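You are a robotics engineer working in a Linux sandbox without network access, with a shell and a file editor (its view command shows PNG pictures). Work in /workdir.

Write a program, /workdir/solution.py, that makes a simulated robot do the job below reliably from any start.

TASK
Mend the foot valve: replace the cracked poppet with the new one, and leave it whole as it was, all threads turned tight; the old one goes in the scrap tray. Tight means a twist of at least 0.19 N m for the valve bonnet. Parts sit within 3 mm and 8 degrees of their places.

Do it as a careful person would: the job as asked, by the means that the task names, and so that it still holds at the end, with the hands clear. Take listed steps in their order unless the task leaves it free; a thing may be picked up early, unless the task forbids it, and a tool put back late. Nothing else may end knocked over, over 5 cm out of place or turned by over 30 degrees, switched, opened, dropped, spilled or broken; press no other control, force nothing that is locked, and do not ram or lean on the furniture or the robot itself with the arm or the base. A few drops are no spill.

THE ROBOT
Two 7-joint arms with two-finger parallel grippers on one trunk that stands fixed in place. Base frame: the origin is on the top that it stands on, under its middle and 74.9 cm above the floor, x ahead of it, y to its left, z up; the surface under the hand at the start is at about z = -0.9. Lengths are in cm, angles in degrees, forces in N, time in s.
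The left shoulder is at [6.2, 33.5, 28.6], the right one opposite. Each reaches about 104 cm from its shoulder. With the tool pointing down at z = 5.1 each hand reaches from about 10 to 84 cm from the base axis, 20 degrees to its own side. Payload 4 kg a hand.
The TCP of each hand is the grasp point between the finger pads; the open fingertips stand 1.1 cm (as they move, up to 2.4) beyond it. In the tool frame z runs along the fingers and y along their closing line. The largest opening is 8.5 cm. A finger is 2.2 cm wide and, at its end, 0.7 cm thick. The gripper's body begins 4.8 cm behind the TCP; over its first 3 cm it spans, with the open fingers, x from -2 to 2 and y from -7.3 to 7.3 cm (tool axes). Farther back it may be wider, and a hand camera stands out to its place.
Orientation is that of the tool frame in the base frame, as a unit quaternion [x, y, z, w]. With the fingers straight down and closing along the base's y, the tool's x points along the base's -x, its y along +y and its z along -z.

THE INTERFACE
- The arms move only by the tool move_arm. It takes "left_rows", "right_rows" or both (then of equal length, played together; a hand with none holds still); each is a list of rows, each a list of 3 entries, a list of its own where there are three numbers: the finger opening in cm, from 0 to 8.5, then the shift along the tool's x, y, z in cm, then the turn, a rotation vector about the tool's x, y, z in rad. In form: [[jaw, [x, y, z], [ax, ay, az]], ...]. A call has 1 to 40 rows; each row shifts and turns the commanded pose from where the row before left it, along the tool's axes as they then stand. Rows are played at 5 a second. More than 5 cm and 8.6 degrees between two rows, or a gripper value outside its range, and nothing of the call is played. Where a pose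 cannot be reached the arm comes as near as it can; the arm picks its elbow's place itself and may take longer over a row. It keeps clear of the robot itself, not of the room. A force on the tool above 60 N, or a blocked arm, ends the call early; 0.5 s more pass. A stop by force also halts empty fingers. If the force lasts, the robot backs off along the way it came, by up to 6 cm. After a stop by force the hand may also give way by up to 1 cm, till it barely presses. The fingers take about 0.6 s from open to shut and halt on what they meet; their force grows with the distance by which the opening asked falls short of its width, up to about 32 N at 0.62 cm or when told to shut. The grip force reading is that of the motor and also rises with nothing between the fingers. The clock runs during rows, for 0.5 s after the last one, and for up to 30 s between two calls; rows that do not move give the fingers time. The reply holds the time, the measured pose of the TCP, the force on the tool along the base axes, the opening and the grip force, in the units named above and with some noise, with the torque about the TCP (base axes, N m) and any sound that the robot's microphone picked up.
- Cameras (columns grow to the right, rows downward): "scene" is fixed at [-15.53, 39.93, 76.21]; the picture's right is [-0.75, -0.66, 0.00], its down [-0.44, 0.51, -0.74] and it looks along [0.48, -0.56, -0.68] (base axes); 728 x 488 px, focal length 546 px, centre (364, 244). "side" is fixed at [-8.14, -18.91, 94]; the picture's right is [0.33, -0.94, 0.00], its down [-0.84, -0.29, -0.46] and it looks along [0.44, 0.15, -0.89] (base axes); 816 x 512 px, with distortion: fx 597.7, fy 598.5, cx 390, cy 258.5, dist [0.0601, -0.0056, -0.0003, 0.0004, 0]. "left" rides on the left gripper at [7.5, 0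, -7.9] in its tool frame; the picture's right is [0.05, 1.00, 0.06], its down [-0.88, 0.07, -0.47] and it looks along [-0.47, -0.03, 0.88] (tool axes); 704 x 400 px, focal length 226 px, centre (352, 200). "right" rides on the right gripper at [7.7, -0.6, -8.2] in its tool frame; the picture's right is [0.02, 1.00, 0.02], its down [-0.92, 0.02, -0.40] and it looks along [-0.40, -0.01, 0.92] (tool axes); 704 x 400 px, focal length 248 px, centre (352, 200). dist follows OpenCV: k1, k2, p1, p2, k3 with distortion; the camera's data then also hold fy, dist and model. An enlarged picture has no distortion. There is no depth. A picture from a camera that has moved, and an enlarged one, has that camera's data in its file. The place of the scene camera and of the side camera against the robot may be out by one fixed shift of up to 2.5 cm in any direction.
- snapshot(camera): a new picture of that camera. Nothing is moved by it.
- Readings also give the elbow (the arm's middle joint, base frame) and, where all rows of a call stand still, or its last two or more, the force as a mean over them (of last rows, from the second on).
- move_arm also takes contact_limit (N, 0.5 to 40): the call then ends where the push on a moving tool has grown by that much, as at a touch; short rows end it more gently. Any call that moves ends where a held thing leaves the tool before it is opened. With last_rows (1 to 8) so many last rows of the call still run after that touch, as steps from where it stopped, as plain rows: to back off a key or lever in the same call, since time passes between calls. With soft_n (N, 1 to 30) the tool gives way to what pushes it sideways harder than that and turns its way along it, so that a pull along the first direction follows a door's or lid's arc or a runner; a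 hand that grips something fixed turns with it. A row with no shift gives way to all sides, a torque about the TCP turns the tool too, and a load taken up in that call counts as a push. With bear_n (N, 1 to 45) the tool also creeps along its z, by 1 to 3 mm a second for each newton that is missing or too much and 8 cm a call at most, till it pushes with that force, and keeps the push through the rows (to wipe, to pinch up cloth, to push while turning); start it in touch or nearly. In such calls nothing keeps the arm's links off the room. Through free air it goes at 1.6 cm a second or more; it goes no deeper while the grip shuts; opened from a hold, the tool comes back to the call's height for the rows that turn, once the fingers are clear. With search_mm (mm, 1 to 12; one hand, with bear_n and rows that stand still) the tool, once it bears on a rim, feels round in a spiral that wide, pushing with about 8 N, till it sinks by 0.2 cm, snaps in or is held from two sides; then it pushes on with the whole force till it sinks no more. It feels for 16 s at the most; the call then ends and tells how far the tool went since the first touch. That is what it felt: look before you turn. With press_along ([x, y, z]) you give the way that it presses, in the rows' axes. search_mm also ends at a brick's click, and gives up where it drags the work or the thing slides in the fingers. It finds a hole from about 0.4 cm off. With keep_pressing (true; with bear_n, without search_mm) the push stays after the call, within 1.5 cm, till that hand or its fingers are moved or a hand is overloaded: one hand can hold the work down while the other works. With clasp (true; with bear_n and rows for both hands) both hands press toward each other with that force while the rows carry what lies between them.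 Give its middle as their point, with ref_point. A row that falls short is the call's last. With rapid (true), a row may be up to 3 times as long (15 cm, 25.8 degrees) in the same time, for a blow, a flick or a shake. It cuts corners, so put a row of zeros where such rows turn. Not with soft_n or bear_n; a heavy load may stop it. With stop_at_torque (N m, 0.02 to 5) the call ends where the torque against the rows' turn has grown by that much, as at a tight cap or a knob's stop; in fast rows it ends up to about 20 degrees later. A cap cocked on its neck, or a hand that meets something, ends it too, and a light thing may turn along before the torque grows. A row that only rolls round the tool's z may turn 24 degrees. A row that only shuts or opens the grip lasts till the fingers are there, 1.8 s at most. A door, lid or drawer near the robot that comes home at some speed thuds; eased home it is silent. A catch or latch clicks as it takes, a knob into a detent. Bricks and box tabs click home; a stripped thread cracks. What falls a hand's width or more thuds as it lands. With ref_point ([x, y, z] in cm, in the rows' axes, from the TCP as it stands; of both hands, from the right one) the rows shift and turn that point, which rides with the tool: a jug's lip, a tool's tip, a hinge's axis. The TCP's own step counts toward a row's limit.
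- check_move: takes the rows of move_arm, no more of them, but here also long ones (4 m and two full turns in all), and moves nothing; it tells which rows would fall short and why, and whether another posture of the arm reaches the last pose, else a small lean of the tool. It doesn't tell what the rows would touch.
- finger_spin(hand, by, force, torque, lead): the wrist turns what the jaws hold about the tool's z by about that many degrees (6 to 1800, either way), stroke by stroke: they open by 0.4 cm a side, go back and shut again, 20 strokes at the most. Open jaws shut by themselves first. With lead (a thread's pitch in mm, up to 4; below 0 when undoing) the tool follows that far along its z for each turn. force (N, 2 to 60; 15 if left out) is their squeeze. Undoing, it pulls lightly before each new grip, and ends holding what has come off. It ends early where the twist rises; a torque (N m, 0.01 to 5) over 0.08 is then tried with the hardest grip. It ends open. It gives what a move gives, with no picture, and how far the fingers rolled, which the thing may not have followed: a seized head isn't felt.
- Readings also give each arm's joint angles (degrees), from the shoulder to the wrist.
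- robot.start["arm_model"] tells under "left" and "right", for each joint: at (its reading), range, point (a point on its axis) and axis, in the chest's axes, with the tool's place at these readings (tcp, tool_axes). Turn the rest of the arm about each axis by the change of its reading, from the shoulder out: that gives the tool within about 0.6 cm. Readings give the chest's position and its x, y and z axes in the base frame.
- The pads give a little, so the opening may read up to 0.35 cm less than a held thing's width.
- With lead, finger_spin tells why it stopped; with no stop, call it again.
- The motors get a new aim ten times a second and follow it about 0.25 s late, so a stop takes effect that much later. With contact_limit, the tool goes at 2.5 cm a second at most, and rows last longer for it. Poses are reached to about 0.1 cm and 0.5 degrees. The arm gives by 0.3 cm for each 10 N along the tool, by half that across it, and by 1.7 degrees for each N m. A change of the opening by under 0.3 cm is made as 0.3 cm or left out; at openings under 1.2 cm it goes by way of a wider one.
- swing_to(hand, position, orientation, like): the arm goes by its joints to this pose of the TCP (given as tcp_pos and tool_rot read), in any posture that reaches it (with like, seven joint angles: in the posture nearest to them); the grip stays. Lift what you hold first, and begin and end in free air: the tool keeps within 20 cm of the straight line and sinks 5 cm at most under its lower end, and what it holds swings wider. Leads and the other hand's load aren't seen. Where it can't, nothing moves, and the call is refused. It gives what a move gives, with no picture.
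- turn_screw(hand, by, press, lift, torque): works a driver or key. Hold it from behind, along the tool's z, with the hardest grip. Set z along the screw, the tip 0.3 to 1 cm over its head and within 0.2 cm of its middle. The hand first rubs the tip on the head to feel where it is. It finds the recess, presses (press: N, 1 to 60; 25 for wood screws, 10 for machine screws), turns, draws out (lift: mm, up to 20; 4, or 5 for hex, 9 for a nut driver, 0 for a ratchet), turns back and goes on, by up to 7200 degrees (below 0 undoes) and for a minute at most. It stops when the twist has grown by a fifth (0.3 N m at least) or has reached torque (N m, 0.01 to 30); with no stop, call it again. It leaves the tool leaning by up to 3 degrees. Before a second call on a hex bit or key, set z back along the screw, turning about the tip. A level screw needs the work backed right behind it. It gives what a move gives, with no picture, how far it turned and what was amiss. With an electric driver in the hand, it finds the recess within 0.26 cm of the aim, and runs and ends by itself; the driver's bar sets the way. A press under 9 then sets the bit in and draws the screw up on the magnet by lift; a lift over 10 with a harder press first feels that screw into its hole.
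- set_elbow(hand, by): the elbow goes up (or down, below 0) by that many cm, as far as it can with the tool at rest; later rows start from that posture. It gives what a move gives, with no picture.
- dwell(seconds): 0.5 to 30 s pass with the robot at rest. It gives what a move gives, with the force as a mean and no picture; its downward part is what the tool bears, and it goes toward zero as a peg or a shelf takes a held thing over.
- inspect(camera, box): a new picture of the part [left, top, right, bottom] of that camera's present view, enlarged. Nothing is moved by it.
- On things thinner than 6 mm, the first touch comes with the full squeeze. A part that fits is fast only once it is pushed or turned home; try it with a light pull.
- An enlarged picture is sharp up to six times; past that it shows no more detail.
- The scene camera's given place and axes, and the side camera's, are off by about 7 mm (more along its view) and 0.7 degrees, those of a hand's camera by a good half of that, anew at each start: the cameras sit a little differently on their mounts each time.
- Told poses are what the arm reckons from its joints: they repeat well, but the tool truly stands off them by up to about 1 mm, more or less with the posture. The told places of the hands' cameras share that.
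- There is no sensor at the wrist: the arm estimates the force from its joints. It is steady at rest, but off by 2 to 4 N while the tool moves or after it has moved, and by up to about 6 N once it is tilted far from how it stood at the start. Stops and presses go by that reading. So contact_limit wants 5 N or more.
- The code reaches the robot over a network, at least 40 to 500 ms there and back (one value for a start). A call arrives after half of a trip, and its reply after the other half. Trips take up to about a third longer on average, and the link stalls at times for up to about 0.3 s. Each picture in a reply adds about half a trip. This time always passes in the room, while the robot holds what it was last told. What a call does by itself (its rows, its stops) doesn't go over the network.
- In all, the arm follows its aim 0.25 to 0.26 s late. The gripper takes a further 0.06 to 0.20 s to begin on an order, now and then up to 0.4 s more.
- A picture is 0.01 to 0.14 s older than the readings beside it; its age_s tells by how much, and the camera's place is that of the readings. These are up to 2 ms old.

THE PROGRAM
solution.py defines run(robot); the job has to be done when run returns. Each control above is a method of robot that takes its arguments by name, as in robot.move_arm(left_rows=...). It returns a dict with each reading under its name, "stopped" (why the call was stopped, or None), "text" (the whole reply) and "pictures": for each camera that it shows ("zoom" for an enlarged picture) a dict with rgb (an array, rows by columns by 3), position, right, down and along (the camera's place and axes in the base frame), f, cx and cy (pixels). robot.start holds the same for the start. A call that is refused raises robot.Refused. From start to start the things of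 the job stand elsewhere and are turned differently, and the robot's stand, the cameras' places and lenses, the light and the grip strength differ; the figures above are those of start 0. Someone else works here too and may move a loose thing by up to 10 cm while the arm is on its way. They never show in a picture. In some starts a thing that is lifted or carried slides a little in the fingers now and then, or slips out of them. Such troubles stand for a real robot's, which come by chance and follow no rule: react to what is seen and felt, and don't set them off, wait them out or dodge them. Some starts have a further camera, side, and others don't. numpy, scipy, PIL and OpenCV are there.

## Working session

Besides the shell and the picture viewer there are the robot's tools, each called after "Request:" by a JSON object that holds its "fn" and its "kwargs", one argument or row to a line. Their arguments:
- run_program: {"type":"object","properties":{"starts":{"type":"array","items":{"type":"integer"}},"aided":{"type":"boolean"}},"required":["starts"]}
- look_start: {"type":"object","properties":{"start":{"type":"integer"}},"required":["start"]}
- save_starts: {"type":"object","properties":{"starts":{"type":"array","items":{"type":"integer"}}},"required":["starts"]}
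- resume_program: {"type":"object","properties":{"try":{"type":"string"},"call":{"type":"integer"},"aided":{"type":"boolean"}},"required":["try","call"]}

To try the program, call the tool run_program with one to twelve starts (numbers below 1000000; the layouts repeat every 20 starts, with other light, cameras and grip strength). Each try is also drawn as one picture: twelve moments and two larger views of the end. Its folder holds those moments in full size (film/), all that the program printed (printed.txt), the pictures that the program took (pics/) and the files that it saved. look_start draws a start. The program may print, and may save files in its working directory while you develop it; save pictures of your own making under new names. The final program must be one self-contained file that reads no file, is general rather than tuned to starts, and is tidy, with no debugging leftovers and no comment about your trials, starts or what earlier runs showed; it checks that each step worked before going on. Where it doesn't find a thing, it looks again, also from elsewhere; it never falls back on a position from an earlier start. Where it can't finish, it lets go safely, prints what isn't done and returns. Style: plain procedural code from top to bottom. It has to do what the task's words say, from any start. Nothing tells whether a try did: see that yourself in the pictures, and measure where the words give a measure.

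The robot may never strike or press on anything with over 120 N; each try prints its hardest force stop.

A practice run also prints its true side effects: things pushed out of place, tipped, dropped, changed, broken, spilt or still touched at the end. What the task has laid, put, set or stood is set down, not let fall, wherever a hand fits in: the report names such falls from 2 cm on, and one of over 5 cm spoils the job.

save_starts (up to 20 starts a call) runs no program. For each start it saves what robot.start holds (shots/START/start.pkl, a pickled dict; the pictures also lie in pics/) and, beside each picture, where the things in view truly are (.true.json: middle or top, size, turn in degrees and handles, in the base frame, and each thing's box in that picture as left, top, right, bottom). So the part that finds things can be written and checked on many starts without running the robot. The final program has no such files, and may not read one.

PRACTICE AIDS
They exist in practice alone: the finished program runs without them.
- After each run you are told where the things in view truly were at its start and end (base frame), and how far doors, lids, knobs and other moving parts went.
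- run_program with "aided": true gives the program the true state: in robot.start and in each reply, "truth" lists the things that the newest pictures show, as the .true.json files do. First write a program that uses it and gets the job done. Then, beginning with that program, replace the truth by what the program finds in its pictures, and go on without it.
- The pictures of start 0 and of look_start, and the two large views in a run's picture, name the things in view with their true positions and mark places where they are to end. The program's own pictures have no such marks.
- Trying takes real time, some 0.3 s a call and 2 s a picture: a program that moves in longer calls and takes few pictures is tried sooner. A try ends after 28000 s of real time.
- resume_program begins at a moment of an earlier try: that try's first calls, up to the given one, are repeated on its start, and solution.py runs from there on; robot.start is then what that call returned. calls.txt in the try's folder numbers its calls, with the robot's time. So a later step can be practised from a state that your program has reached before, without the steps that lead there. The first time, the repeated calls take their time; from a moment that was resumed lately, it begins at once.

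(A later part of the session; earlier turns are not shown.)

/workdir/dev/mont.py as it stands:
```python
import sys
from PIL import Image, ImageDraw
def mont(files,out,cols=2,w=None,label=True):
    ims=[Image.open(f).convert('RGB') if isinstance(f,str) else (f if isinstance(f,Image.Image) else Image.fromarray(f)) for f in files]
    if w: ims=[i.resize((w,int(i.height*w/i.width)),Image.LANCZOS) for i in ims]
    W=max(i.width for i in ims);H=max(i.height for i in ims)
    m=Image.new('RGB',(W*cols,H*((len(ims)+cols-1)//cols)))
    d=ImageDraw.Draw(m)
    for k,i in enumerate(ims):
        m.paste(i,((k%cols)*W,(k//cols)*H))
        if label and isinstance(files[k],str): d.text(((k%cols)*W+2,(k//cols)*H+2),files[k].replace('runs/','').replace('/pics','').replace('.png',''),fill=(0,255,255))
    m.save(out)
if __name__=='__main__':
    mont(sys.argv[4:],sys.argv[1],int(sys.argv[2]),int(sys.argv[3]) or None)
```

```bash
cd /workdir && ls && ls dev runs
```

```text
dev
pics
runs
shots
solution.py
start0
dev:
aided.py
cal.pkl
cal1.py
cal2.py
calall.py
hough.py
kin.py
lib0.py
mont.py
motion0.py
show.py
vis0.py

runs:
003_start0
004_start0
005_start0
006_start6
008_start1
009_start0
009_start10
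009_start2
009_start3
009_start4
009_start5
009_start6
009_start7
009_start8
009_start9
010_start9
```

```bash
cd /workdir && cat dev/motion0.py dev/aided.py
```

```text
import numpy as np, pickle, json
from scipy.spatial.transform import Rotation as Rot
import builtins
def print(*a):
    with open('log.txt','a') as f: builtins.print(*a,file=f)
class Abort(Exception): pass
UP = np.array([0., 0., 1.])
S = {}
def wrap(a): return (a + 180) % 360 - 180
def frame(heading, tilt=0.):
    return Rot.from_euler('ZXY', [heading, 180, tilt], degrees=True).as_matrix()
def tip(o): return float(np.interp(o, [0, 1.5, 3, 4.5, 6.5, 8.5], [2.39, 2.41, 2.36, 2.21, 1.76, 1.1]))
def pose(h):
    r = S['r']; return np.array(r[h + '_tcp_pos'], float), Rot.from_quat(r[h + '_tool_rot']).as_matrix()
def shoulder(h):
    m = S['robot'].start['arm_model'][h] if 'arm_model' in S['robot'].start else None
    return np.array([6, 33 if h == 'left' else -33, 28.58])
def azim(h, p):
    d = p - shoulder(h); return np.degrees(np.arctan2(d[1], d[0]))
def span(h, p, R): return np.linalg.norm(p - 30.95 * R[:, 2] - shoulder(h))
def heading_of(R): return np.degrees(np.arctan2(R[0, 1], -R[1, 1]))
def brief(h, tag=''):
    r = S['r']
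    print(tag, 't', r['time_s'], 'p', r[h+'_tcp_pos'], 'F', r[h+'_contact_force'], 'M', r[h+'_moment'], 'o', r[h+'_opening'], 'g', r[h+'_gripper_force'], 'j', [int(x) for x in r[h+'_joint angles']], [l for l in r['text'].split('\n') if not l.startswith(('left', 'right', 'chest', 'time_s'))])
def line(h, p0, R0, p1, R1, step, ang=8.):
    h0, h1 = heading_of(R0), heading_of(R1)
    a0, a1 = azim(h, p0), azim(h, p1)
    dh = a1 + wrap(h1 - a1) - a0 - wrap(h0 - a0)
    l0, l1 = Rot.from_matrix(frame(h0).T @ R0).as_rotvec(), Rot.from_matrix(frame(h1).T @ R1).as_rotvec()
    n = max(1, int(np.ceil(np.linalg.norm(p1 - p0) / step)), int(np.ceil(np.hypot(dh, np.degrees(np.linalg.norm(l1 - l0))) / ang)))
    return [(p0 + (p1 - p0) * t, frame(h0 + dh * t) @ Rot.from_rotvec(l0 + (l1 - l0) * t).as_matrix()) for t in np.arange(1, n + 1) / n]
def rows_of(p, R, path, jaw):
    rows = []
    for q, Q in path:
        rows.append([float(jaw), (R.T @ (q - p)).tolist(), Rot.from_matrix(R.T @ Q).as_rotvec().tolist()]); p, R = q, Q
    return rows
def play(h, rows, **kw):
    for i in range(0, len(rows), 40):
        S['r'] = S['robot'].move_arm(**{h + '_rows': rows[i:i + 40]}, **kw)
        if S['r']['stopped']: break
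    st = S['r']['stopped']
    if st and 'as much as was asked' not in st and 'torque grew' not in st: builtins.print(S['r']['time_s'], st[:150])
    return S['r']['stopped']
def go(h, p=None, R=None, jaw=None, step=3.5, tag='go', **kw):
    p0, R0 = pose(h)
    p = p0 if p is None else np.array(p, float); R = R0 if R is None else R
    if jaw is not None: S['jaw'][h] = jaw
    st = play(h, rows_of(p0, R0, line(h, p0, R0, p, R, step), S['jaw'][h]), **kw)
    q, Q = pose(h)
    brief(h, '%s %s err %s %s' % (tag, h[0], np.round(q - p, 2), np.round(np.degrees(Rot.from_matrix(R.T @ Q).as_rotvec()), 1)))
    return st
def jaws(h, o, n=1):
    S['jaw'][h] = o
    play(h, [[float(o), [0, 0, 0], [0, 0, 0]]] * n); brief(h, 'jaws %.1f' % o)
def project(c, P):
    d = np.array(P, float) - c['position']; z = d @ c['along']
    return np.array([c['cx'] + c['f'] * (d @ c['right']) / z, c['cy'] + c.get('fy', c['f']) * (d @ c['down']) / z]).T
def record(c, r, pic, tag):
    S['truth'] = r.get('truth') or []
    S['n'] = S.get('n', 0) + 1
    pickle.dump(dict(cam=c, pic=pic, truth=S['truth'], tag=tag, r={k: v for k, v in S['r'].items() if k not in ('pictures', 'truth', 'text')}), open('v%03d_%s.pkl' % (S['n'], tag), 'wb'))
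    return pic
def snap(c, tag='snap'):
    r = S['robot'].snapshot(camera=c); return record(c, r, r['pictures'][c], tag)
def zoom(c, P, half, tag='zoom'):
    k = dict(S['cams'][c])
    if c in ('left', 'right'):
        p, R = pose(c); k.update(position=p + R @ k['position'], right=R @ k['right'], down=R @ k['down'], along=R @ k['along'])
    u, v = project(k, P); z = (np.array(P) - k['position']) @ k['along']
    H, W = k['rgb'].shape[:2]
    hh = min(H / 2, max(half * k['f'] / z, H / 12)); hw = hh * W / H
    u = np.clip(u, hw, W - hw); v = np.clip(v, hh, H - hh)
    r = S['robot'].inspect(camera=c, box=[int(round(u - hw)), int(round(v - hh)), int(round(u + hw)), int(round(v + hh))])
    return record(c, r, r['pictures']['zoom'], tag)
def init(robot):
    S.update(robot=robot, r=robot.start, jaw={h: 8.5 for h in ('left', 'right')}, cams={}, truth=robot.start.get('truth') or [])
    for c in ('left', 'right', 'scene'):
        k = robot.start['pictures'].get(c) or robot.snapshot(camera=c)['pictures'][c]
        if c != 'scene':
            p, R = pose(c); k = dict(k, position=R.T @ (k['position'] - p), right=R.T @ k['right'], down=R.T @ k['down'], along=R.T @ k['along'])
        S['cams'][c] = k
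def thing(name):
    for x in S['truth']:
        if x['name'] == name: return x
def ptruth(*names):
    for x in S['truth']:
        if x['name'] in names: print('   T', x['name'], x.get('centre'), 'yaw', x['yaw'], 'tilt', x.get('tilt'), x.get('foot_top_z'))
SIDE = {'left': 1, 'right': -1}
def ready():
    for h in SIDE:
        p, R = pose(h)
        go(h, [p[0], p[1], 42], R)
    order = sorted(SIDE, key=lambda h: -SIDE[h] * pose(h)[0][1])
    for h in order:
        p, R = pose(h)
        if p[0] > 40: go(h, [40, p[1], 42], R)
        S['r'] = S['robot'].swing_to(hand=h, position=[38, 30 * SIDE[h], 42], orientation=Rot.from_matrix(frame(0)).as_quat().tolist(), like=[5, 5, 0, 80, 0, 95, -5])
        brief(h, 'swing')
def park(h):
    p, R = pose(h)
    go(h, [p[0], p[1], max(p[2], 22)]); go(h, [p[0], p[1], 36]); go(h, [34, 42 * SIDE[h], 38], frame(0))
def survey():
    for h in SIDE:
        go(h, [37, 27 * SIDE[h], 36], frame(0)); snap(h, 'over')
        for o in (5.0, 1.5):
            jaws(h, o, 2); p, R = pose(h); zoom(h, p + R @ [1.1, 0, 0.3], 2.4, 'pads')
        go(h, [26, 14 * SIDE[h], 38], frame(0), jaw=8.5); snap(h, 'over')
def roll(h, deg, lead, **kw):
    n = int(np.ceil(abs(deg) / kw.pop('per', 8)))
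    st = play(h, [[S['jaw'][h], [0, 0, lead * deg / 360 / n], [0, 0, float(np.radians(deg / n))]]] * n, **kw); brief(h, 'roll %d' % deg); return st
def arm_for(*pts):
    return max(SIDE, key=lambda h: min(min(span(h, np.array(p), frame(0)) - 25, 72 - span(h, np.array(p), frame(0))) for p in pts))
def pick(h, name, xy, ztip, width, R, safe, gap=1.6):
    z = ztip + tip(width)
    go(h, [*pose(h)[0][:2], max(safe, pose(h)[0][2])])
    go(h, [*xy, max(safe, z + 4)], R, jaw=width + gap)
    for i in range(3):
        zoom(h, [*xy, ztip - 0.5], 6, 'hover_' + name.replace(' ', '')); ptruth(name)
        t = thing(name)
        if t is None: snap(h); t = thing(name)
        c = np.array(t['centre'][:2])
        if np.linalg.norm(c - xy) < 0.5: xy = c; break
        builtins.print('MOVED', name, S['r']['time_s'], xy, c); print('MOVED', name); xy = c; go(h, [*xy, max(safe, z + 4)], R)
    go(h, [*xy, z + 3], R)
    zoom(h, [*xy, ztip], 3, 'near_' + name.replace(' ', '')); ptruth(name)
    go(h, [*xy, z], R, step=0.5, contact_limit=8)
    go(h, [*xy, z], R, tag='fix')
    jaws(h, 0)
    return z
def held(h, name, tag):
    p, R = pose(h); zoom(h, p + R @ [0, 0, 3.5], 3.5, tag + '_' + name.replace(' ', '')); ptruth(name)
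    if S['r'][h + '_opening'] < 0.5:
        go(h, [*p[:2], 25], jaw=8.5); snap(h, 'lost'); t = thing(name); builtins.print('LOST', t)
        if t: go(h, [*t['centre'][:2], 20]); zoom(h, t['centre'], 6, 'lost_' + name.replace(' ', ''))
        raise Abort
def put(h, name, xy, z, R, clear, width, safe, before=1.0, gap=1.6):
    p = pose(h)[0]
    go(h, p + [0, 0, 3], step=0.5, contact_limit=12)
    go(h, [*p[:2], clear], step=1.5)
    go(h, [*xy, clear], R, step=2.5)
    held(h, name, 'held')
    go(h, [*xy, z + before], R, step=1.5)
    go(h, [*xy, z + before], R, tag='fix')
    if before > 1: held(h, name, 'over')
    go(h, [*xy, z + 0.3], R, step=0.3, contact_limit=6, tag='in')
    go(h, [*xy, z - 0.5], R, step=0.1, contact_limit=6, tag='touch')
    jaws(h, width + gap)
    go(h, [*xy, pose(h)[0][2] + 4], R, step=1)
    go(h, [*xy, max(safe, pose(h)[0][2])], R)
    zoom(h, [*xy, z - 3], 4, 'put_' + name.replace(' ', '')); ptruth(name)
def run(robot):
    try: job(robot)
    except Abort: pass
def job(robot):
    init(robot)
    t0 = S['truth']; ready(); survey(); S['truth'] = t0 + S['truth']
    if not S['truth']: builtins.print('no truth'); return
    T = {x['name']: x for x in S['truth'] if 'centre' in x}; tray = np.array([x for x in S['truth'] if 'top' in x][0]['top'])
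    b = T['valve bonnet']; V = np.array(b['centre'][:2]); top = b['foot_top_z'][1]; s = b['size'][2] / 9.7; z0 = T['leaflet']['foot_top_z'][0]
    h = arm_for([*V, 8]); o = 'left' if h == 'right' else 'right'
    park(o)
    N = np.array(T['new poppet']['centre'][:2])
    obst = [(V, 7.5), (tray[:2], 9), (N, 4), (np.zeros(2), 9), (shoulder(o)[:2], 9)] + ([(np.array(T['poppet block']['centre'][:2]), 5)] if 'poppet block' in T else [])
    spots = []
    for k in range(4):
        best = None
        for x in range(12, int(T['leaflet']['centre'][0]) - 17):
            for y in range(-40, 40):
                p = np.array([x, y, 2.])
                if not 28 < span(h, p, frame(0)) < 66: continue
                c = min(np.linalg.norm(p[:2] - q) - r for q, r in obst)
                sc = min(c, 5) - 0.1 * np.linalg.norm(p[:2] - V)
                if best is None or sc > best[0]: best = (sc, p[:2])
        spots.append(best[1]); obst.append((best[1], 5 if k == 0 else 1.5))
    print('spots', spots, 'arm', h)
    mid = 0.5 * np.degrees(np.arctan2(V[1], V[0])) if np.linalg.norm(V) < 22 else 0
    if np.linalg.norm(V - shoulder(o)[:2]) < 20: mid = 0.5 * azim(o, np.r_[V, 0])
    R = frame(mid)
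    for hd in (-80, 0, 80):
        go(h, [*V, top + 5], frame(mid + hd), jaw=8.5); zoom(h, [*V, top - 1], 3, 'neck')
    go(h, np.r_[V, top + 7] - 7 * R[:, 0], R); zoom(h, [*V, top - 1], 3.5, 'neck')
    go(h, [*V, top + 5], R)
    zb = pick(h, 'valve bonnet', V, top - 2.9 * s, 2.8 * s, frame(mid - 80), top + 4)
    for k in range(12):
        roll(h, -160, 0.2)
        p = pose(h)[0]
        if k >= 3:
            if not go(h, p + [0, 0, 0.9], step=0.15, contact_limit=12, tag='pull'): break
        jaws(h, 2.8 * s + 1.0)
        roll(h, 160, 0, per=23)
        go(h, [*V, pose(h)[0][2]], frame(mid - 80), tag='fix')
        jaws(h, 0)
    zoom('scene', [*V, top - 6], 7, 'scene'); ptruth('valve bonnet')
    put(h, 'valve bonnet', spots[0], zb - 4.7 * s, R, zb + 7.5, 2.8 * s, top + 3)
    zbt = zb - 4.7 * s
    safe = z0 + 10.3 * s + 4.5
    parts = [('stem guide', 8.9, 0.5, 1.9), ('valve spring', 6.4, 0.7, 2.0), ('spring spacer', 5.5, 0.2, 2.7)]
    for (name, foot, up, w), sp in zip(parts, spots[1:]):
        z = pick(h, name, V, z0 + (foot + up) * s, w * s, R, safe, gap=1.2)
        put(h, name, sp, z - foot * s, R, safe, w * s, safe)
    h2 = h if 26 < span(h, np.r_[tray[:2], 7], R) < 70 else o
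    if h2 != h: park(h)
    z = pick(h2, 'cracked poppet', V, z0 + 7.6 * s, 1.1 * s, R, safe)
    put(h2, 'cracked poppet', tray[:2], z - 3.4 * s + 0.4, frame(0), z + 8.5, 1.1 * s, safe)
    go(h2, [*V, z + 3], R); zoom(h2, [*V, z0 + 5], 3.5, 'seat')
    go(h2, [*V, 36], frame(0), jaw=8.5); snap(h2, 'parked'); zoom(h2, [*V, z0], 16, 'parked')
    h3 = h if 26 < span(h, np.r_[N, 7], R) < 70 else o
    if h3 != h2: park(h2)
    zf = T['new poppet']['foot_top_z'][0]
    RN = frame(np.degrees(np.arctan2(N[1], N[0]))) if np.linalg.norm(N) < 16 else R
    pick(h3, 'new poppet', N, zf + 4.2 * s, 1.1 * s, RN, safe)
    put(h3, 'new poppet', V, z, R, z + 8.5, 1.1 * s, safe, before=2.5)
    if h3 != h: park(h3)
    for (name, foot, up, w), sp in list(zip(parts, spots[1:]))[::-1]:
        z = pick(h, name, sp, z0 + up * s, w * s, R, safe)
        put(h, name, V, z + foot * s, R, safe, w * s, safe, before=(10.3 - foot) * s + 0.5, gap=1.2)
    z = pick(h, 'valve bonnet', spots[0], z0 + 6.8 * s, 2.8 * s, R, safe)
    p = pose(h)[0]
    go(h, [*p[:2], zb + 7], step=1.5); R1 = frame(mid + 80)
    go(h, [*V, zb + 7], R1, step=2.5); go(h, [*V, zb + 7], R1, tag='fix')
    held(h, 'valve bonnet', 'over')
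    go(h, [*V, zb + 1.2], R1, step=0.4, contact_limit=8)
    go(h, [*V, zb - 0.3], R1, step=0.1, contact_limit=8)
    zoom('scene', [*V, top - 6], 7, 'scene'); ptruth('valve bonnet')
    for k in range(12):
        if roll(h, 160, 0.2, stop_at_torque=0.3): break
        jaws(h, 2.8 * s + 1.0)
        roll(h, -160, 0, per=23)
        go(h, [*V, pose(h)[0][2]], R1, tag='fix')
        jaws(h, 0)
    zoom('scene', [*V, top - 6], 7, 'scene'); ptruth('valve bonnet')
    S['r'] = robot.finger_spin(hand=h, by=60, force=30, torque=0.3, lead=2); brief(h, 'spin')
    jaws(h, 5); go(h, [*V, top + 7]); go(h, np.r_[V, top + 7] - 7.7 * R[:, 0], R); zoom(h, [*V, top - 1], 3.5, 'end')
    ptruth('valve bonnet', 'new poppet', 'stem guide', 'valve spring', 'spring spacer')
```

```bash
cd /workdir && cat dev/vis0.py dev/cal1.py dev/calall.py dev/hough.py dev/kin.py
```

```text
import numpy as np, cv2, pickle, glob, sys
from types import SimpleNamespace as NS
from scipy.spatial.transform import Rotation as Rot
sys.path.insert(0,'/workdir/dev')
from mont import mont
UP=np.array([0,0,1.])
def tip(o): return 2.41 - 5.715 + np.sqrt(5.715**2-(o/2-0.6)**2)
def load(f):
    d=pickle.load(open(f,'rb')); p=d['pic']; h=d['cam']
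    v=NS(pos=np.array(p['position']),axes=np.array([p['right'],p['down'],p['along']]),f=p['f'],centre=np.array([p['cx'],p['cy']])-0.5,rgb=p['rgb'],hand=h,truth=d['truth'],file=f)
    v.tone=cv2.GaussianBlur(np.log(p['rgb'].astype(np.float32)+25),(0,0),1.0)
    if h in('left','right'):
        r=d['r']; v.tcp=np.array(r[h+'_tcp_pos']); v.tool=Rot.from_quat(r[h+'_tool_rot']).as_matrix(); v.opening=r[h+'_opening']
    return v
def tr(v,name):
    for x in v.truth:
        if x['name']==name and 'centre' in x: return x
def corrected(v,e):
    w=NS(**vars(v)); w.pos=v.pos+e[:3]@v.axes; w.axes=Rot.from_rotvec(e[3:6]).as_matrix()@v.axes; return w
def project(v,P):
    c=(P-v.pos)@v.axes.T
    return v.centre+v.f*c[...,:2]/np.maximum(c[...,2:],0.1)
def sample(img,uv):
    uv=uv.astype(np.float32)
    return cv2.remap(img,uv[...,0],uv[...,1],cv2.INTER_LINEAR,borderMode=cv2.BORDER_REPLICATE)
def inside(v,uv,m=3):
    H,W=v.rgb.shape[:2]; return (uv[...,0]>m)&(uv[...,1]>m)&(uv[...,0]<W-1-m)&(uv[...,1]<H-1-m)
def normals(v,P,T):
    uv=project(v,P); t=project(v,P+0.01*T)-uv; t/=np.linalg.norm(t,axis=-1,keepdims=True)+1e-9
    return uv,np.stack([t[...,1],-t[...,0]],-1)
def nearest_edges(v,uv,n,reach,sign=None):
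    offs=np.arange(-reach-1.5,reach+1.51,0.5); t=n[:,::-1]*[1,-1]
    prof=sum(sample(v.tone,uv[:,None]+offs[:,None]*n[:,None]+k*t[:,None]) for k in(-2,0,2))/3
    d=prof[:,2:]-prof[:,:-2]; g=np.linalg.norm(d,axis=2)
    if sign is not None: g=g*(sign[:,None]*d.sum(2)>=0)
    a,b,c=g[:,:-2],g[:,1:-1],g[:,2:]; o=offs[2:-2]
    k=np.argmax((b>=a)*(b>c)*np.sqrt(b)*np.exp(-0.7*(o/reach)**2),1); i=np.arange(len(k))
    a,b,c=a[i,k],b[i,k],c[i,k]; ok=(b>=a)&(b>c)&inside(v,uv)
    return o[k]+np.clip(0.25*(a-c)/np.minimum(a-2*b+c,-1e-9),-.3,.3), ok*b**2/(b**2+0.03**2)
def fit(model,x0,spread,reaches,prior=None):
    x=np.array(x0,float); spread=np.array(spread,float); prior=x.copy() if prior is None else np.array(prior,float)
    for reach in reaches:
        m=model(x); un=[normals(v,P,T) for v,P,T,s in m]
        ob=[nearest_edges(v,uv,n,reach,s) for (v,P,T,s),(uv,n) in zip(m,un)]
        uv,n,off,w=[np.concatenate(a) for a in (*zip(*un),*zip(*ob))]
        J=np.stack([((np.concatenate([project(v,P) for v,P,T,s in model(x+1e-3*d)])-uv)*n).sum(1)/1e-3 for d in np.diag(spread)],1)
        step=np.zeros(len(x)); sc=max(0.5,reach/4)
        for it in range(6):
            ww=w/(1+((off-J@step)/sc)**2)**2/sc**2/4
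            step=np.linalg.solve((J.T*ww)@J+np.eye(len(x)),J.T@(ww*off)+(prior-x)/spread)
        x+=step*spread
    res=off-J@step
    return x,np.mean(w*(abs(res)<1.2)),res,w
def ring(c,r,n=60):
    a=np.arange(n)*2*np.pi/n; d=np.c_[np.cos(a),np.sin(a),0*a]
    return np.array(c)+r*d,np.cross(UP,d)
def draw(v,Ps,scale=1):
    im=cv2.resize(v.rgb,None,fx=scale,fy=scale,interpolation=cv2.INTER_CUBIC)
    for P in Ps:
        for u in (project(v,P)+.5)*scale-.5:
            if abs(u).max()<1e4: cv2.circle(im,(int(u[0]*16),int(u[1]*16)),14,(0,255,0),-1,cv2.LINE_AA,4)
    return im
from vis0 import *
G=np.array([1.1,0.13,0.75,-3.75,-0.25,0.0,0.0])
def pads(v,G=G):
    xs,yi,yo,zb,zt,k1,k2=G; P=[];T=[];S=[]
    o=v.opening; z0=tip(o)+k1*(o-3)/2
    for s in(-1,1):
        def seg(a,b,n,sg):
            a=np.array([xs,s*(o/2+a[0]+k2*(a[1]+2)),z0+a[1]]);b=np.array([xs,s*(o/2+b[0]+k2*(b[1]+2)),z0+b[1]])
            for t in (np.arange(n)+.5)/n: P.append(a+(b-a)*t);T.append(s*(b-a));S.append(sg)
        seg((yi,zb+.1),(yi,zt-.3),20,1); seg((yo,zt-1.2),(yo,zb+.1),14,1); seg((yo,zt-.2),(yo,zt-1.0),4,0)
        seg((yo-.08,zb),(yi+.08,zb),8,1); seg((yi+.08,zt),(yo-.08,zt),8,0)
    return v.tcp+np.array(P)@v.tool.T,np.array(T)@v.tool.T,-np.array(S)
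def coarse(vs):
    g=np.stack(np.meshgrid(np.arange(-1.3,1.31,.05),np.arange(-1.3,1.31,.05),np.arange(-2.2,2.21,.1)),-1).reshape(-1,3)
    sc=0
    for v in vs:
        P,T,S=pads(v); P,T,S=P[::3],T[::3],S[::3]; uv,n=normals(v,P,T)
        gray=cv2.GaussianBlur(v.tone.mean(2),(0,0),2.0); gr=np.dstack(np.gradient(gray)[::-1]); gr=gr/np.sqrt((gr**2).sum(2,keepdims=True)+0.015**2)
        out=[]
        for c in np.array_split(g,8):
            d=(sample(gr.astype(np.float32),project(v,P[None]-(c@v.axes)[:,None]))*n).sum(2)
            out.append(np.where(S==0,abs(d),d*S).mean(1))
        sc=sc+np.concatenate(out)/len(vs)
    return g[np.argmax(sc)],sc.max()
if __name__=='__main__':
    out={};ims=[]
    for d in sorted(glob.glob('runs/00[89]_*')):
        for h,fs in(('left',(2,3)),('right',(6,7))):
            vs=[load(f'{d}/v{i:03d}_pads.pkl') for i in fs]
            t,sc=coarse(vs); M=[pads(v) for v in vs]
            e,q,res,w=fit(lambda e:[(corrected(v,e),*m) for v,m in zip(vs,M)],np.r_[t,0,0,0],[.5,.5,.8,.008,.008,.008],[10,6,4,3,2],prior=np.zeros(6))
            print(d,h,t.round(2),round(sc,2),e[:3].round(2),np.degrees(e[3:]).round(2),round(q,2)); out[d,h]=e
            ims.append(draw(corrected(vs[0],e),[M[0][0]]))
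    pickle.dump(out,open('/tmp/cal1.pkl','wb')); mont(ims[:4],'/tmp/m.png',2)
from vis0 import *
import cal1,os
from cal1 import pads,coarse
cal1.G[:]=[1.11,0.164,0.671,-3.73,-0.32,-.004,-.001]
CAL=pickle.load(open('dev/cal.pkl','rb')) if os.path.exists('dev/cal.pkl') else {}
def cal(d,h):
    if (d,h) not in CAL:
        vs=[load(f'{d}/v{i:03d}_pads.pkl') for i in dict(left=(2,3),right=(6,7))[h]]
        t,sc=coarse(vs); M=[pads(v) for v in vs]
        e,q,res,w=fit(lambda e:[(corrected(v,e),*m) for v,m in zip(vs,M)],np.r_[t,0,0,0],[.3,.3,.5,.004,.004,.004],[10,6,4,3,2],prior=np.zeros(6))
        if q<0.85: print('cal',d,h,sc,q)
        CAL[d,h]=e; pickle.dump(CAL,open('dev/cal.pkl','wb'))
    return CAL[d,h]
def cload(f):
    v=load(f); return corrected(v,cal(os.path.dirname(f),v.hand))
from calall import *
from scipy.ndimage import maximum_filter
def field(v,sg):
    gx=cv2.Sobel(v.tone,-1,1,0)/8; gy=cv2.Sobel(v.tone,-1,0,1)/8
    J=cv2.GaussianBlur(np.dstack([(gx*gx-gy*gy).sum(2),2*(gx*gy).sum(2),(gx*gx+gy*gy).sum(2)]),(0,0),sg)
    return J[...,:2]/np.sqrt(J[...,2:]+1e-9)/np.sqrt(J[...,2:]+0.1**2)
for name,pat,H,RM in(('new poppet','near_newpoppet',7.2,1.9),('stem guide','near_stemguide',1.6,2.3),('spring spacer','near_springspacer',1.2,1.6),('valve spring','near_valvespring',2.8,1.2),('valve bonnet','put_valvebonnet',10,3),('valve bonnet','seat',6,3.2)):
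    r=np.arange(0.3,RM,0.02); z=np.arange(-.2,H,0.04); acc=0;n=0
    for f in sorted(glob.glob(f'runs/009*/v*_{pat}.pkl')):
        v=cload(f); t=tr(v,name); b=tr(load(os.path.dirname(f)+'/v012_neck.pkl'),'valve bonnet'); s=b['size'][2]/9.7
        if pat=='seat': t=dict(b,foot_top_z=[b['foot_top_z'][0]-4.7*s])
        if not t or 'start9' in f: continue
        C=np.r_[t['centre'][:2],t['foot_top_z'][0]]
        D,T=ring([0,0,0],1,48); P=C+s*(r[None,:,None,None]*D+z[:,None,None,None]*UP); P=P.reshape(-1,48,3)
        uv,nn=normals(v,P,T); F=sample(field(v,0.7),uv)
        acc=acc+((F[...,0]*(nn[...,0]**2-nn[...,1]**2)+F[...,1]*2*nn[...,0]*nn[...,1])*inside(v,uv)).mean(1).reshape(len(z),len(r)); n+=1
    acc/=n; pk=np.argwhere((acc==maximum_filter(acc,5)))
    print(pat,n,[(round(float(r[j]),2),round(float(z[i]),2),round(float(acc[i,j]),2)) for i,j in sorted(pk,key=lambda p:-acc[p[0],p[1]])[:12]])
import pickle, numpy as np
from scipy.spatial.transform import Rotation as Rot
from scipy.optimize import least_squares
d=pickle.load(open('shots/0/start.pkl','rb'))
def fk(h,q):
    m=d['arm_model'][h]; R=np.eye(3); t=np.zeros(3)
    for a,p,ax,x in zip(m['at'],m['point'],m['axis'],q):
        r=Rot.from_rotvec(np.array(ax)*np.radians(x-a)).as_matrix(); p=np.array(p)
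        t=t+R@(p-r@p); R=R@r
    return R@m['tcp']+t+d['chest position'], R@np.array(m['tool_axes']).T
def down(y): return Rot.from_euler('z',y,degrees=True).as_matrix()@np.diag([-1.,1,-1])
for h,b in (('left',33),('right',-33)):
  for az in (-60,0,60):
    for yaw in (0,30):
        P=np.array([6+40*np.cos(np.radians(az)),b+40*np.sin(np.radians(az)),10])
        def f(q):
            p,R=fk(h,q); return np.r_[p-P,30*Rot.from_matrix(R.T@down(yaw)).as_rotvec(),q[2]]
        q=least_squares(f,[az*(1 if h=='right' else -1),30,0,100,0,50,100]).x
        print(h,az,yaw,q.round(0))
for s in range(20):
    e=pickle.load(open(f'shots/{s}/start.pkl','rb')); print(s,e['left_joint angles'],e['right_joint angles'],e['left_tool_rot'],e['right_tool_rot'])
```

```bash
cd /workdir && ls runs/009_start0 | head -100; cat dev/show.py dev/mont.py; python dev/show.py /tmp/m.png 2 700 runs/009_start0/v001_over.pkl runs/009_start0/v004_over.pkl runs/009_start0/v005_over.pkl runs/009_start0/v008_over.pkl
```

```text
calls.txt
film
film.png
log.txt
pics
printed.txt
solution.py
v001_over.pkl
v002_pads.pkl
v003_pads.pkl
v004_over.pkl
v005_over.pkl
v006_pads.pkl
v007_pads.pkl
v008_over.pkl
v009_neck.pkl
v010_neck.pkl
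v011_neck.pkl
v012_neck.pkl
v013_hover_valvebonnet.pkl
v014_near_valvebonnet.pkl
v015_scene.pkl
v016_held_valvebonnet.pkl
v017_put_valvebonnet.pkl
v018_hover_stemguide.pkl
v019_near_stemguide.pkl
v020_held_stemguide.pkl
v021_put_stemguide.pkl
v022_hover_valvespring.pkl
v023_near_valvespring.pkl
v024_held_valvespring.pkl
v025_put_valvespring.pkl
v026_hover_springspacer.pkl
v027_near_springspacer.pkl
v028_held_springspacer.pkl
v029_put_springspacer.pkl
v030_hover_crackedpoppet.pkl
v031_near_crackedpoppet.pkl
v032_held_crackedpoppet.pkl
v033_put_crackedpoppet.pkl
v034_seat.pkl
v035_parked.pkl
v036_parked.pkl
v037_hover_newpoppet.pkl
v038_near_newpoppet.pkl
v039_held_newpoppet.pkl
v040_over_newpoppet.pkl
v041_put_newpoppet.pkl
v042_hover_springspacer.pkl
v043_near_springspacer.pkl
v044_held_springspacer.pkl
v045_over_springspacer.pkl
v046_put_springspacer.pkl
v047_hover_valvespring.pkl
v048_near_valvespring.pkl
v049_held_valvespring.pkl
v050_over_valvespring.pkl
v051_put_valvespring.pkl
v052_hover_stemguide.pkl
v053_near_stemguide.pkl
v054_held_stemguide.pkl
v055_over_stemguide.pkl
v056_put_stemguide.pkl
v057_hover_valvebonnet.pkl
v058_near_valvebonnet.pkl
v059_over_valvebonnet.pkl
v060_scene.pkl
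v061_scene.pkl
v062_end.pkl
import sys,pickle
sys.path.insert(0,'/workdir/dev')
from mont import mont
from PIL import Image, ImageDraw
ims=[]
for f in sys.argv[4:]:
    im=Image.fromarray(pickle.load(open(f,'rb'))['pic']['rgb']); w=int(sys.argv[3]) or im.width
    im=im.resize((w,int(im.height*w/im.width)),Image.LANCZOS)
    ImageDraw.Draw(im).text((2,2),f.replace('runs/','')[:-4],fill=(0,255,255)); ims.append(im)
mont(ims,sys.argv[1],int(sys.argv[2]))
import sys
from PIL import Image, ImageDraw
def mont(files,out,cols=2,w=None,label=True):
    ims=[Image.open(f).convert('RGB') if isinstance(f,str) else (f if isinstance(f,Image.Image) else Image.fromarray(f)) for f in files]
    if w: ims=[i.resize((w,int(i.height*w/i.width)),Image.LANCZOS) for i in ims]
    W=max(i.width for i in ims);H=max(i.height for i in ims)
    m=Image.new('RGB',(W*cols,H*((len(ims)+cols-1)//cols)))
    d=ImageDraw.Draw(m)
    for k,i in enumerate(ims):
        m.paste(i,((k%cols)*W,(k//cols)*H))
        if label and isinstance(files[k],str): d.text(((k%cols)*W+2,(k//cols)*H+2),files[k].replace('runs/','').replace('/pics','').replace('.png',''),fill=(0,255,255))
    m.save(out)
if __name__=='__main__':
    mont(sys.argv[4:],sys.argv[1],int(sys.argv[2]),int(sys.argv[3]) or None)
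```

View /tmp/m.png

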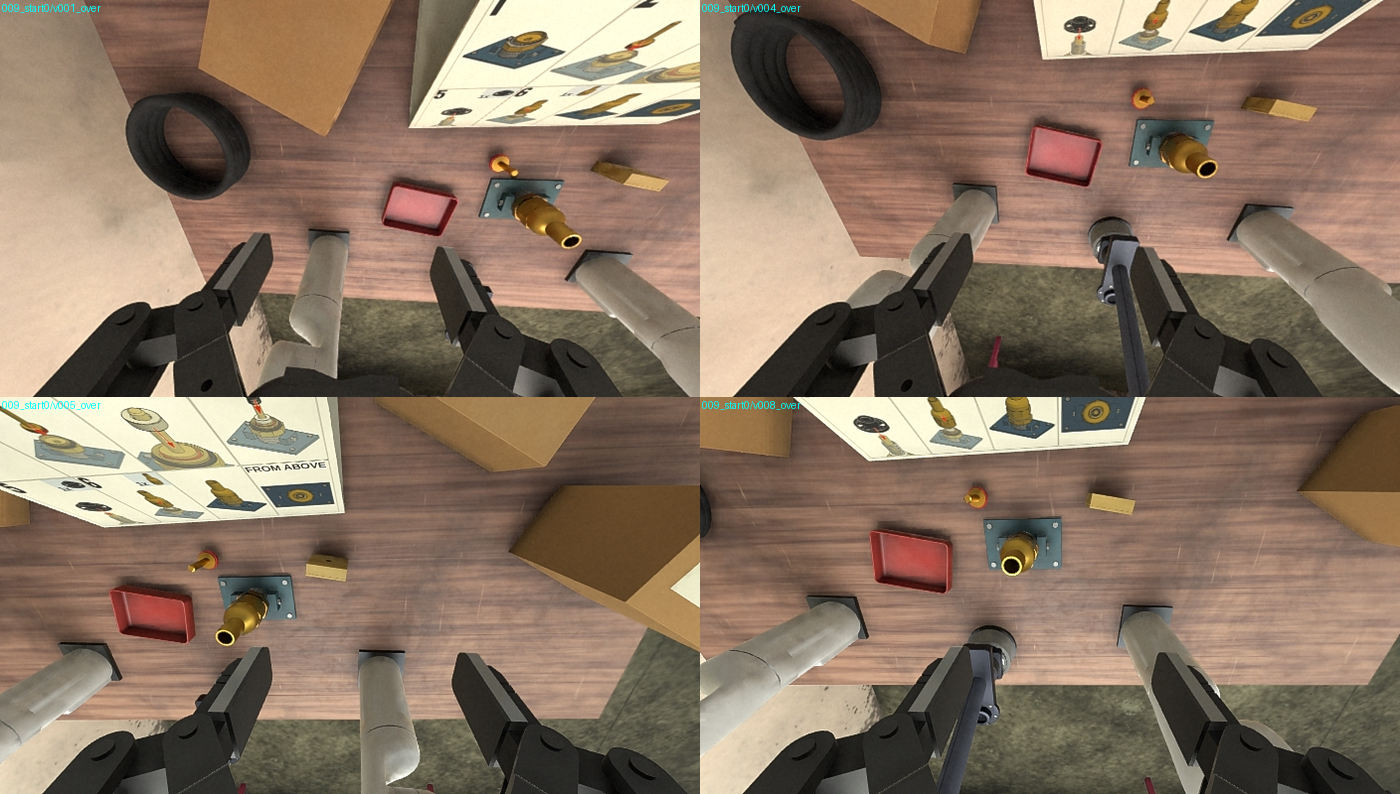

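```bash
cd /workdir && R=runs/009_start0; python dev/show.py /tmp/m.png 4 440 $R/v013* $R/v014* $R/v016* $R/v017* $R/v018* $R/v019* $R/v020* $R/v021* $R/v023* $R/v024* $R/v025* $R/v027* $R/v028* $R/v029* $R/v031* $R/v032* $R/v033* $R/v034* $R/v038* $R/v040* $R/v045* $R/v050* $R/v055* $R/v059*
```

```text
(no output)
```

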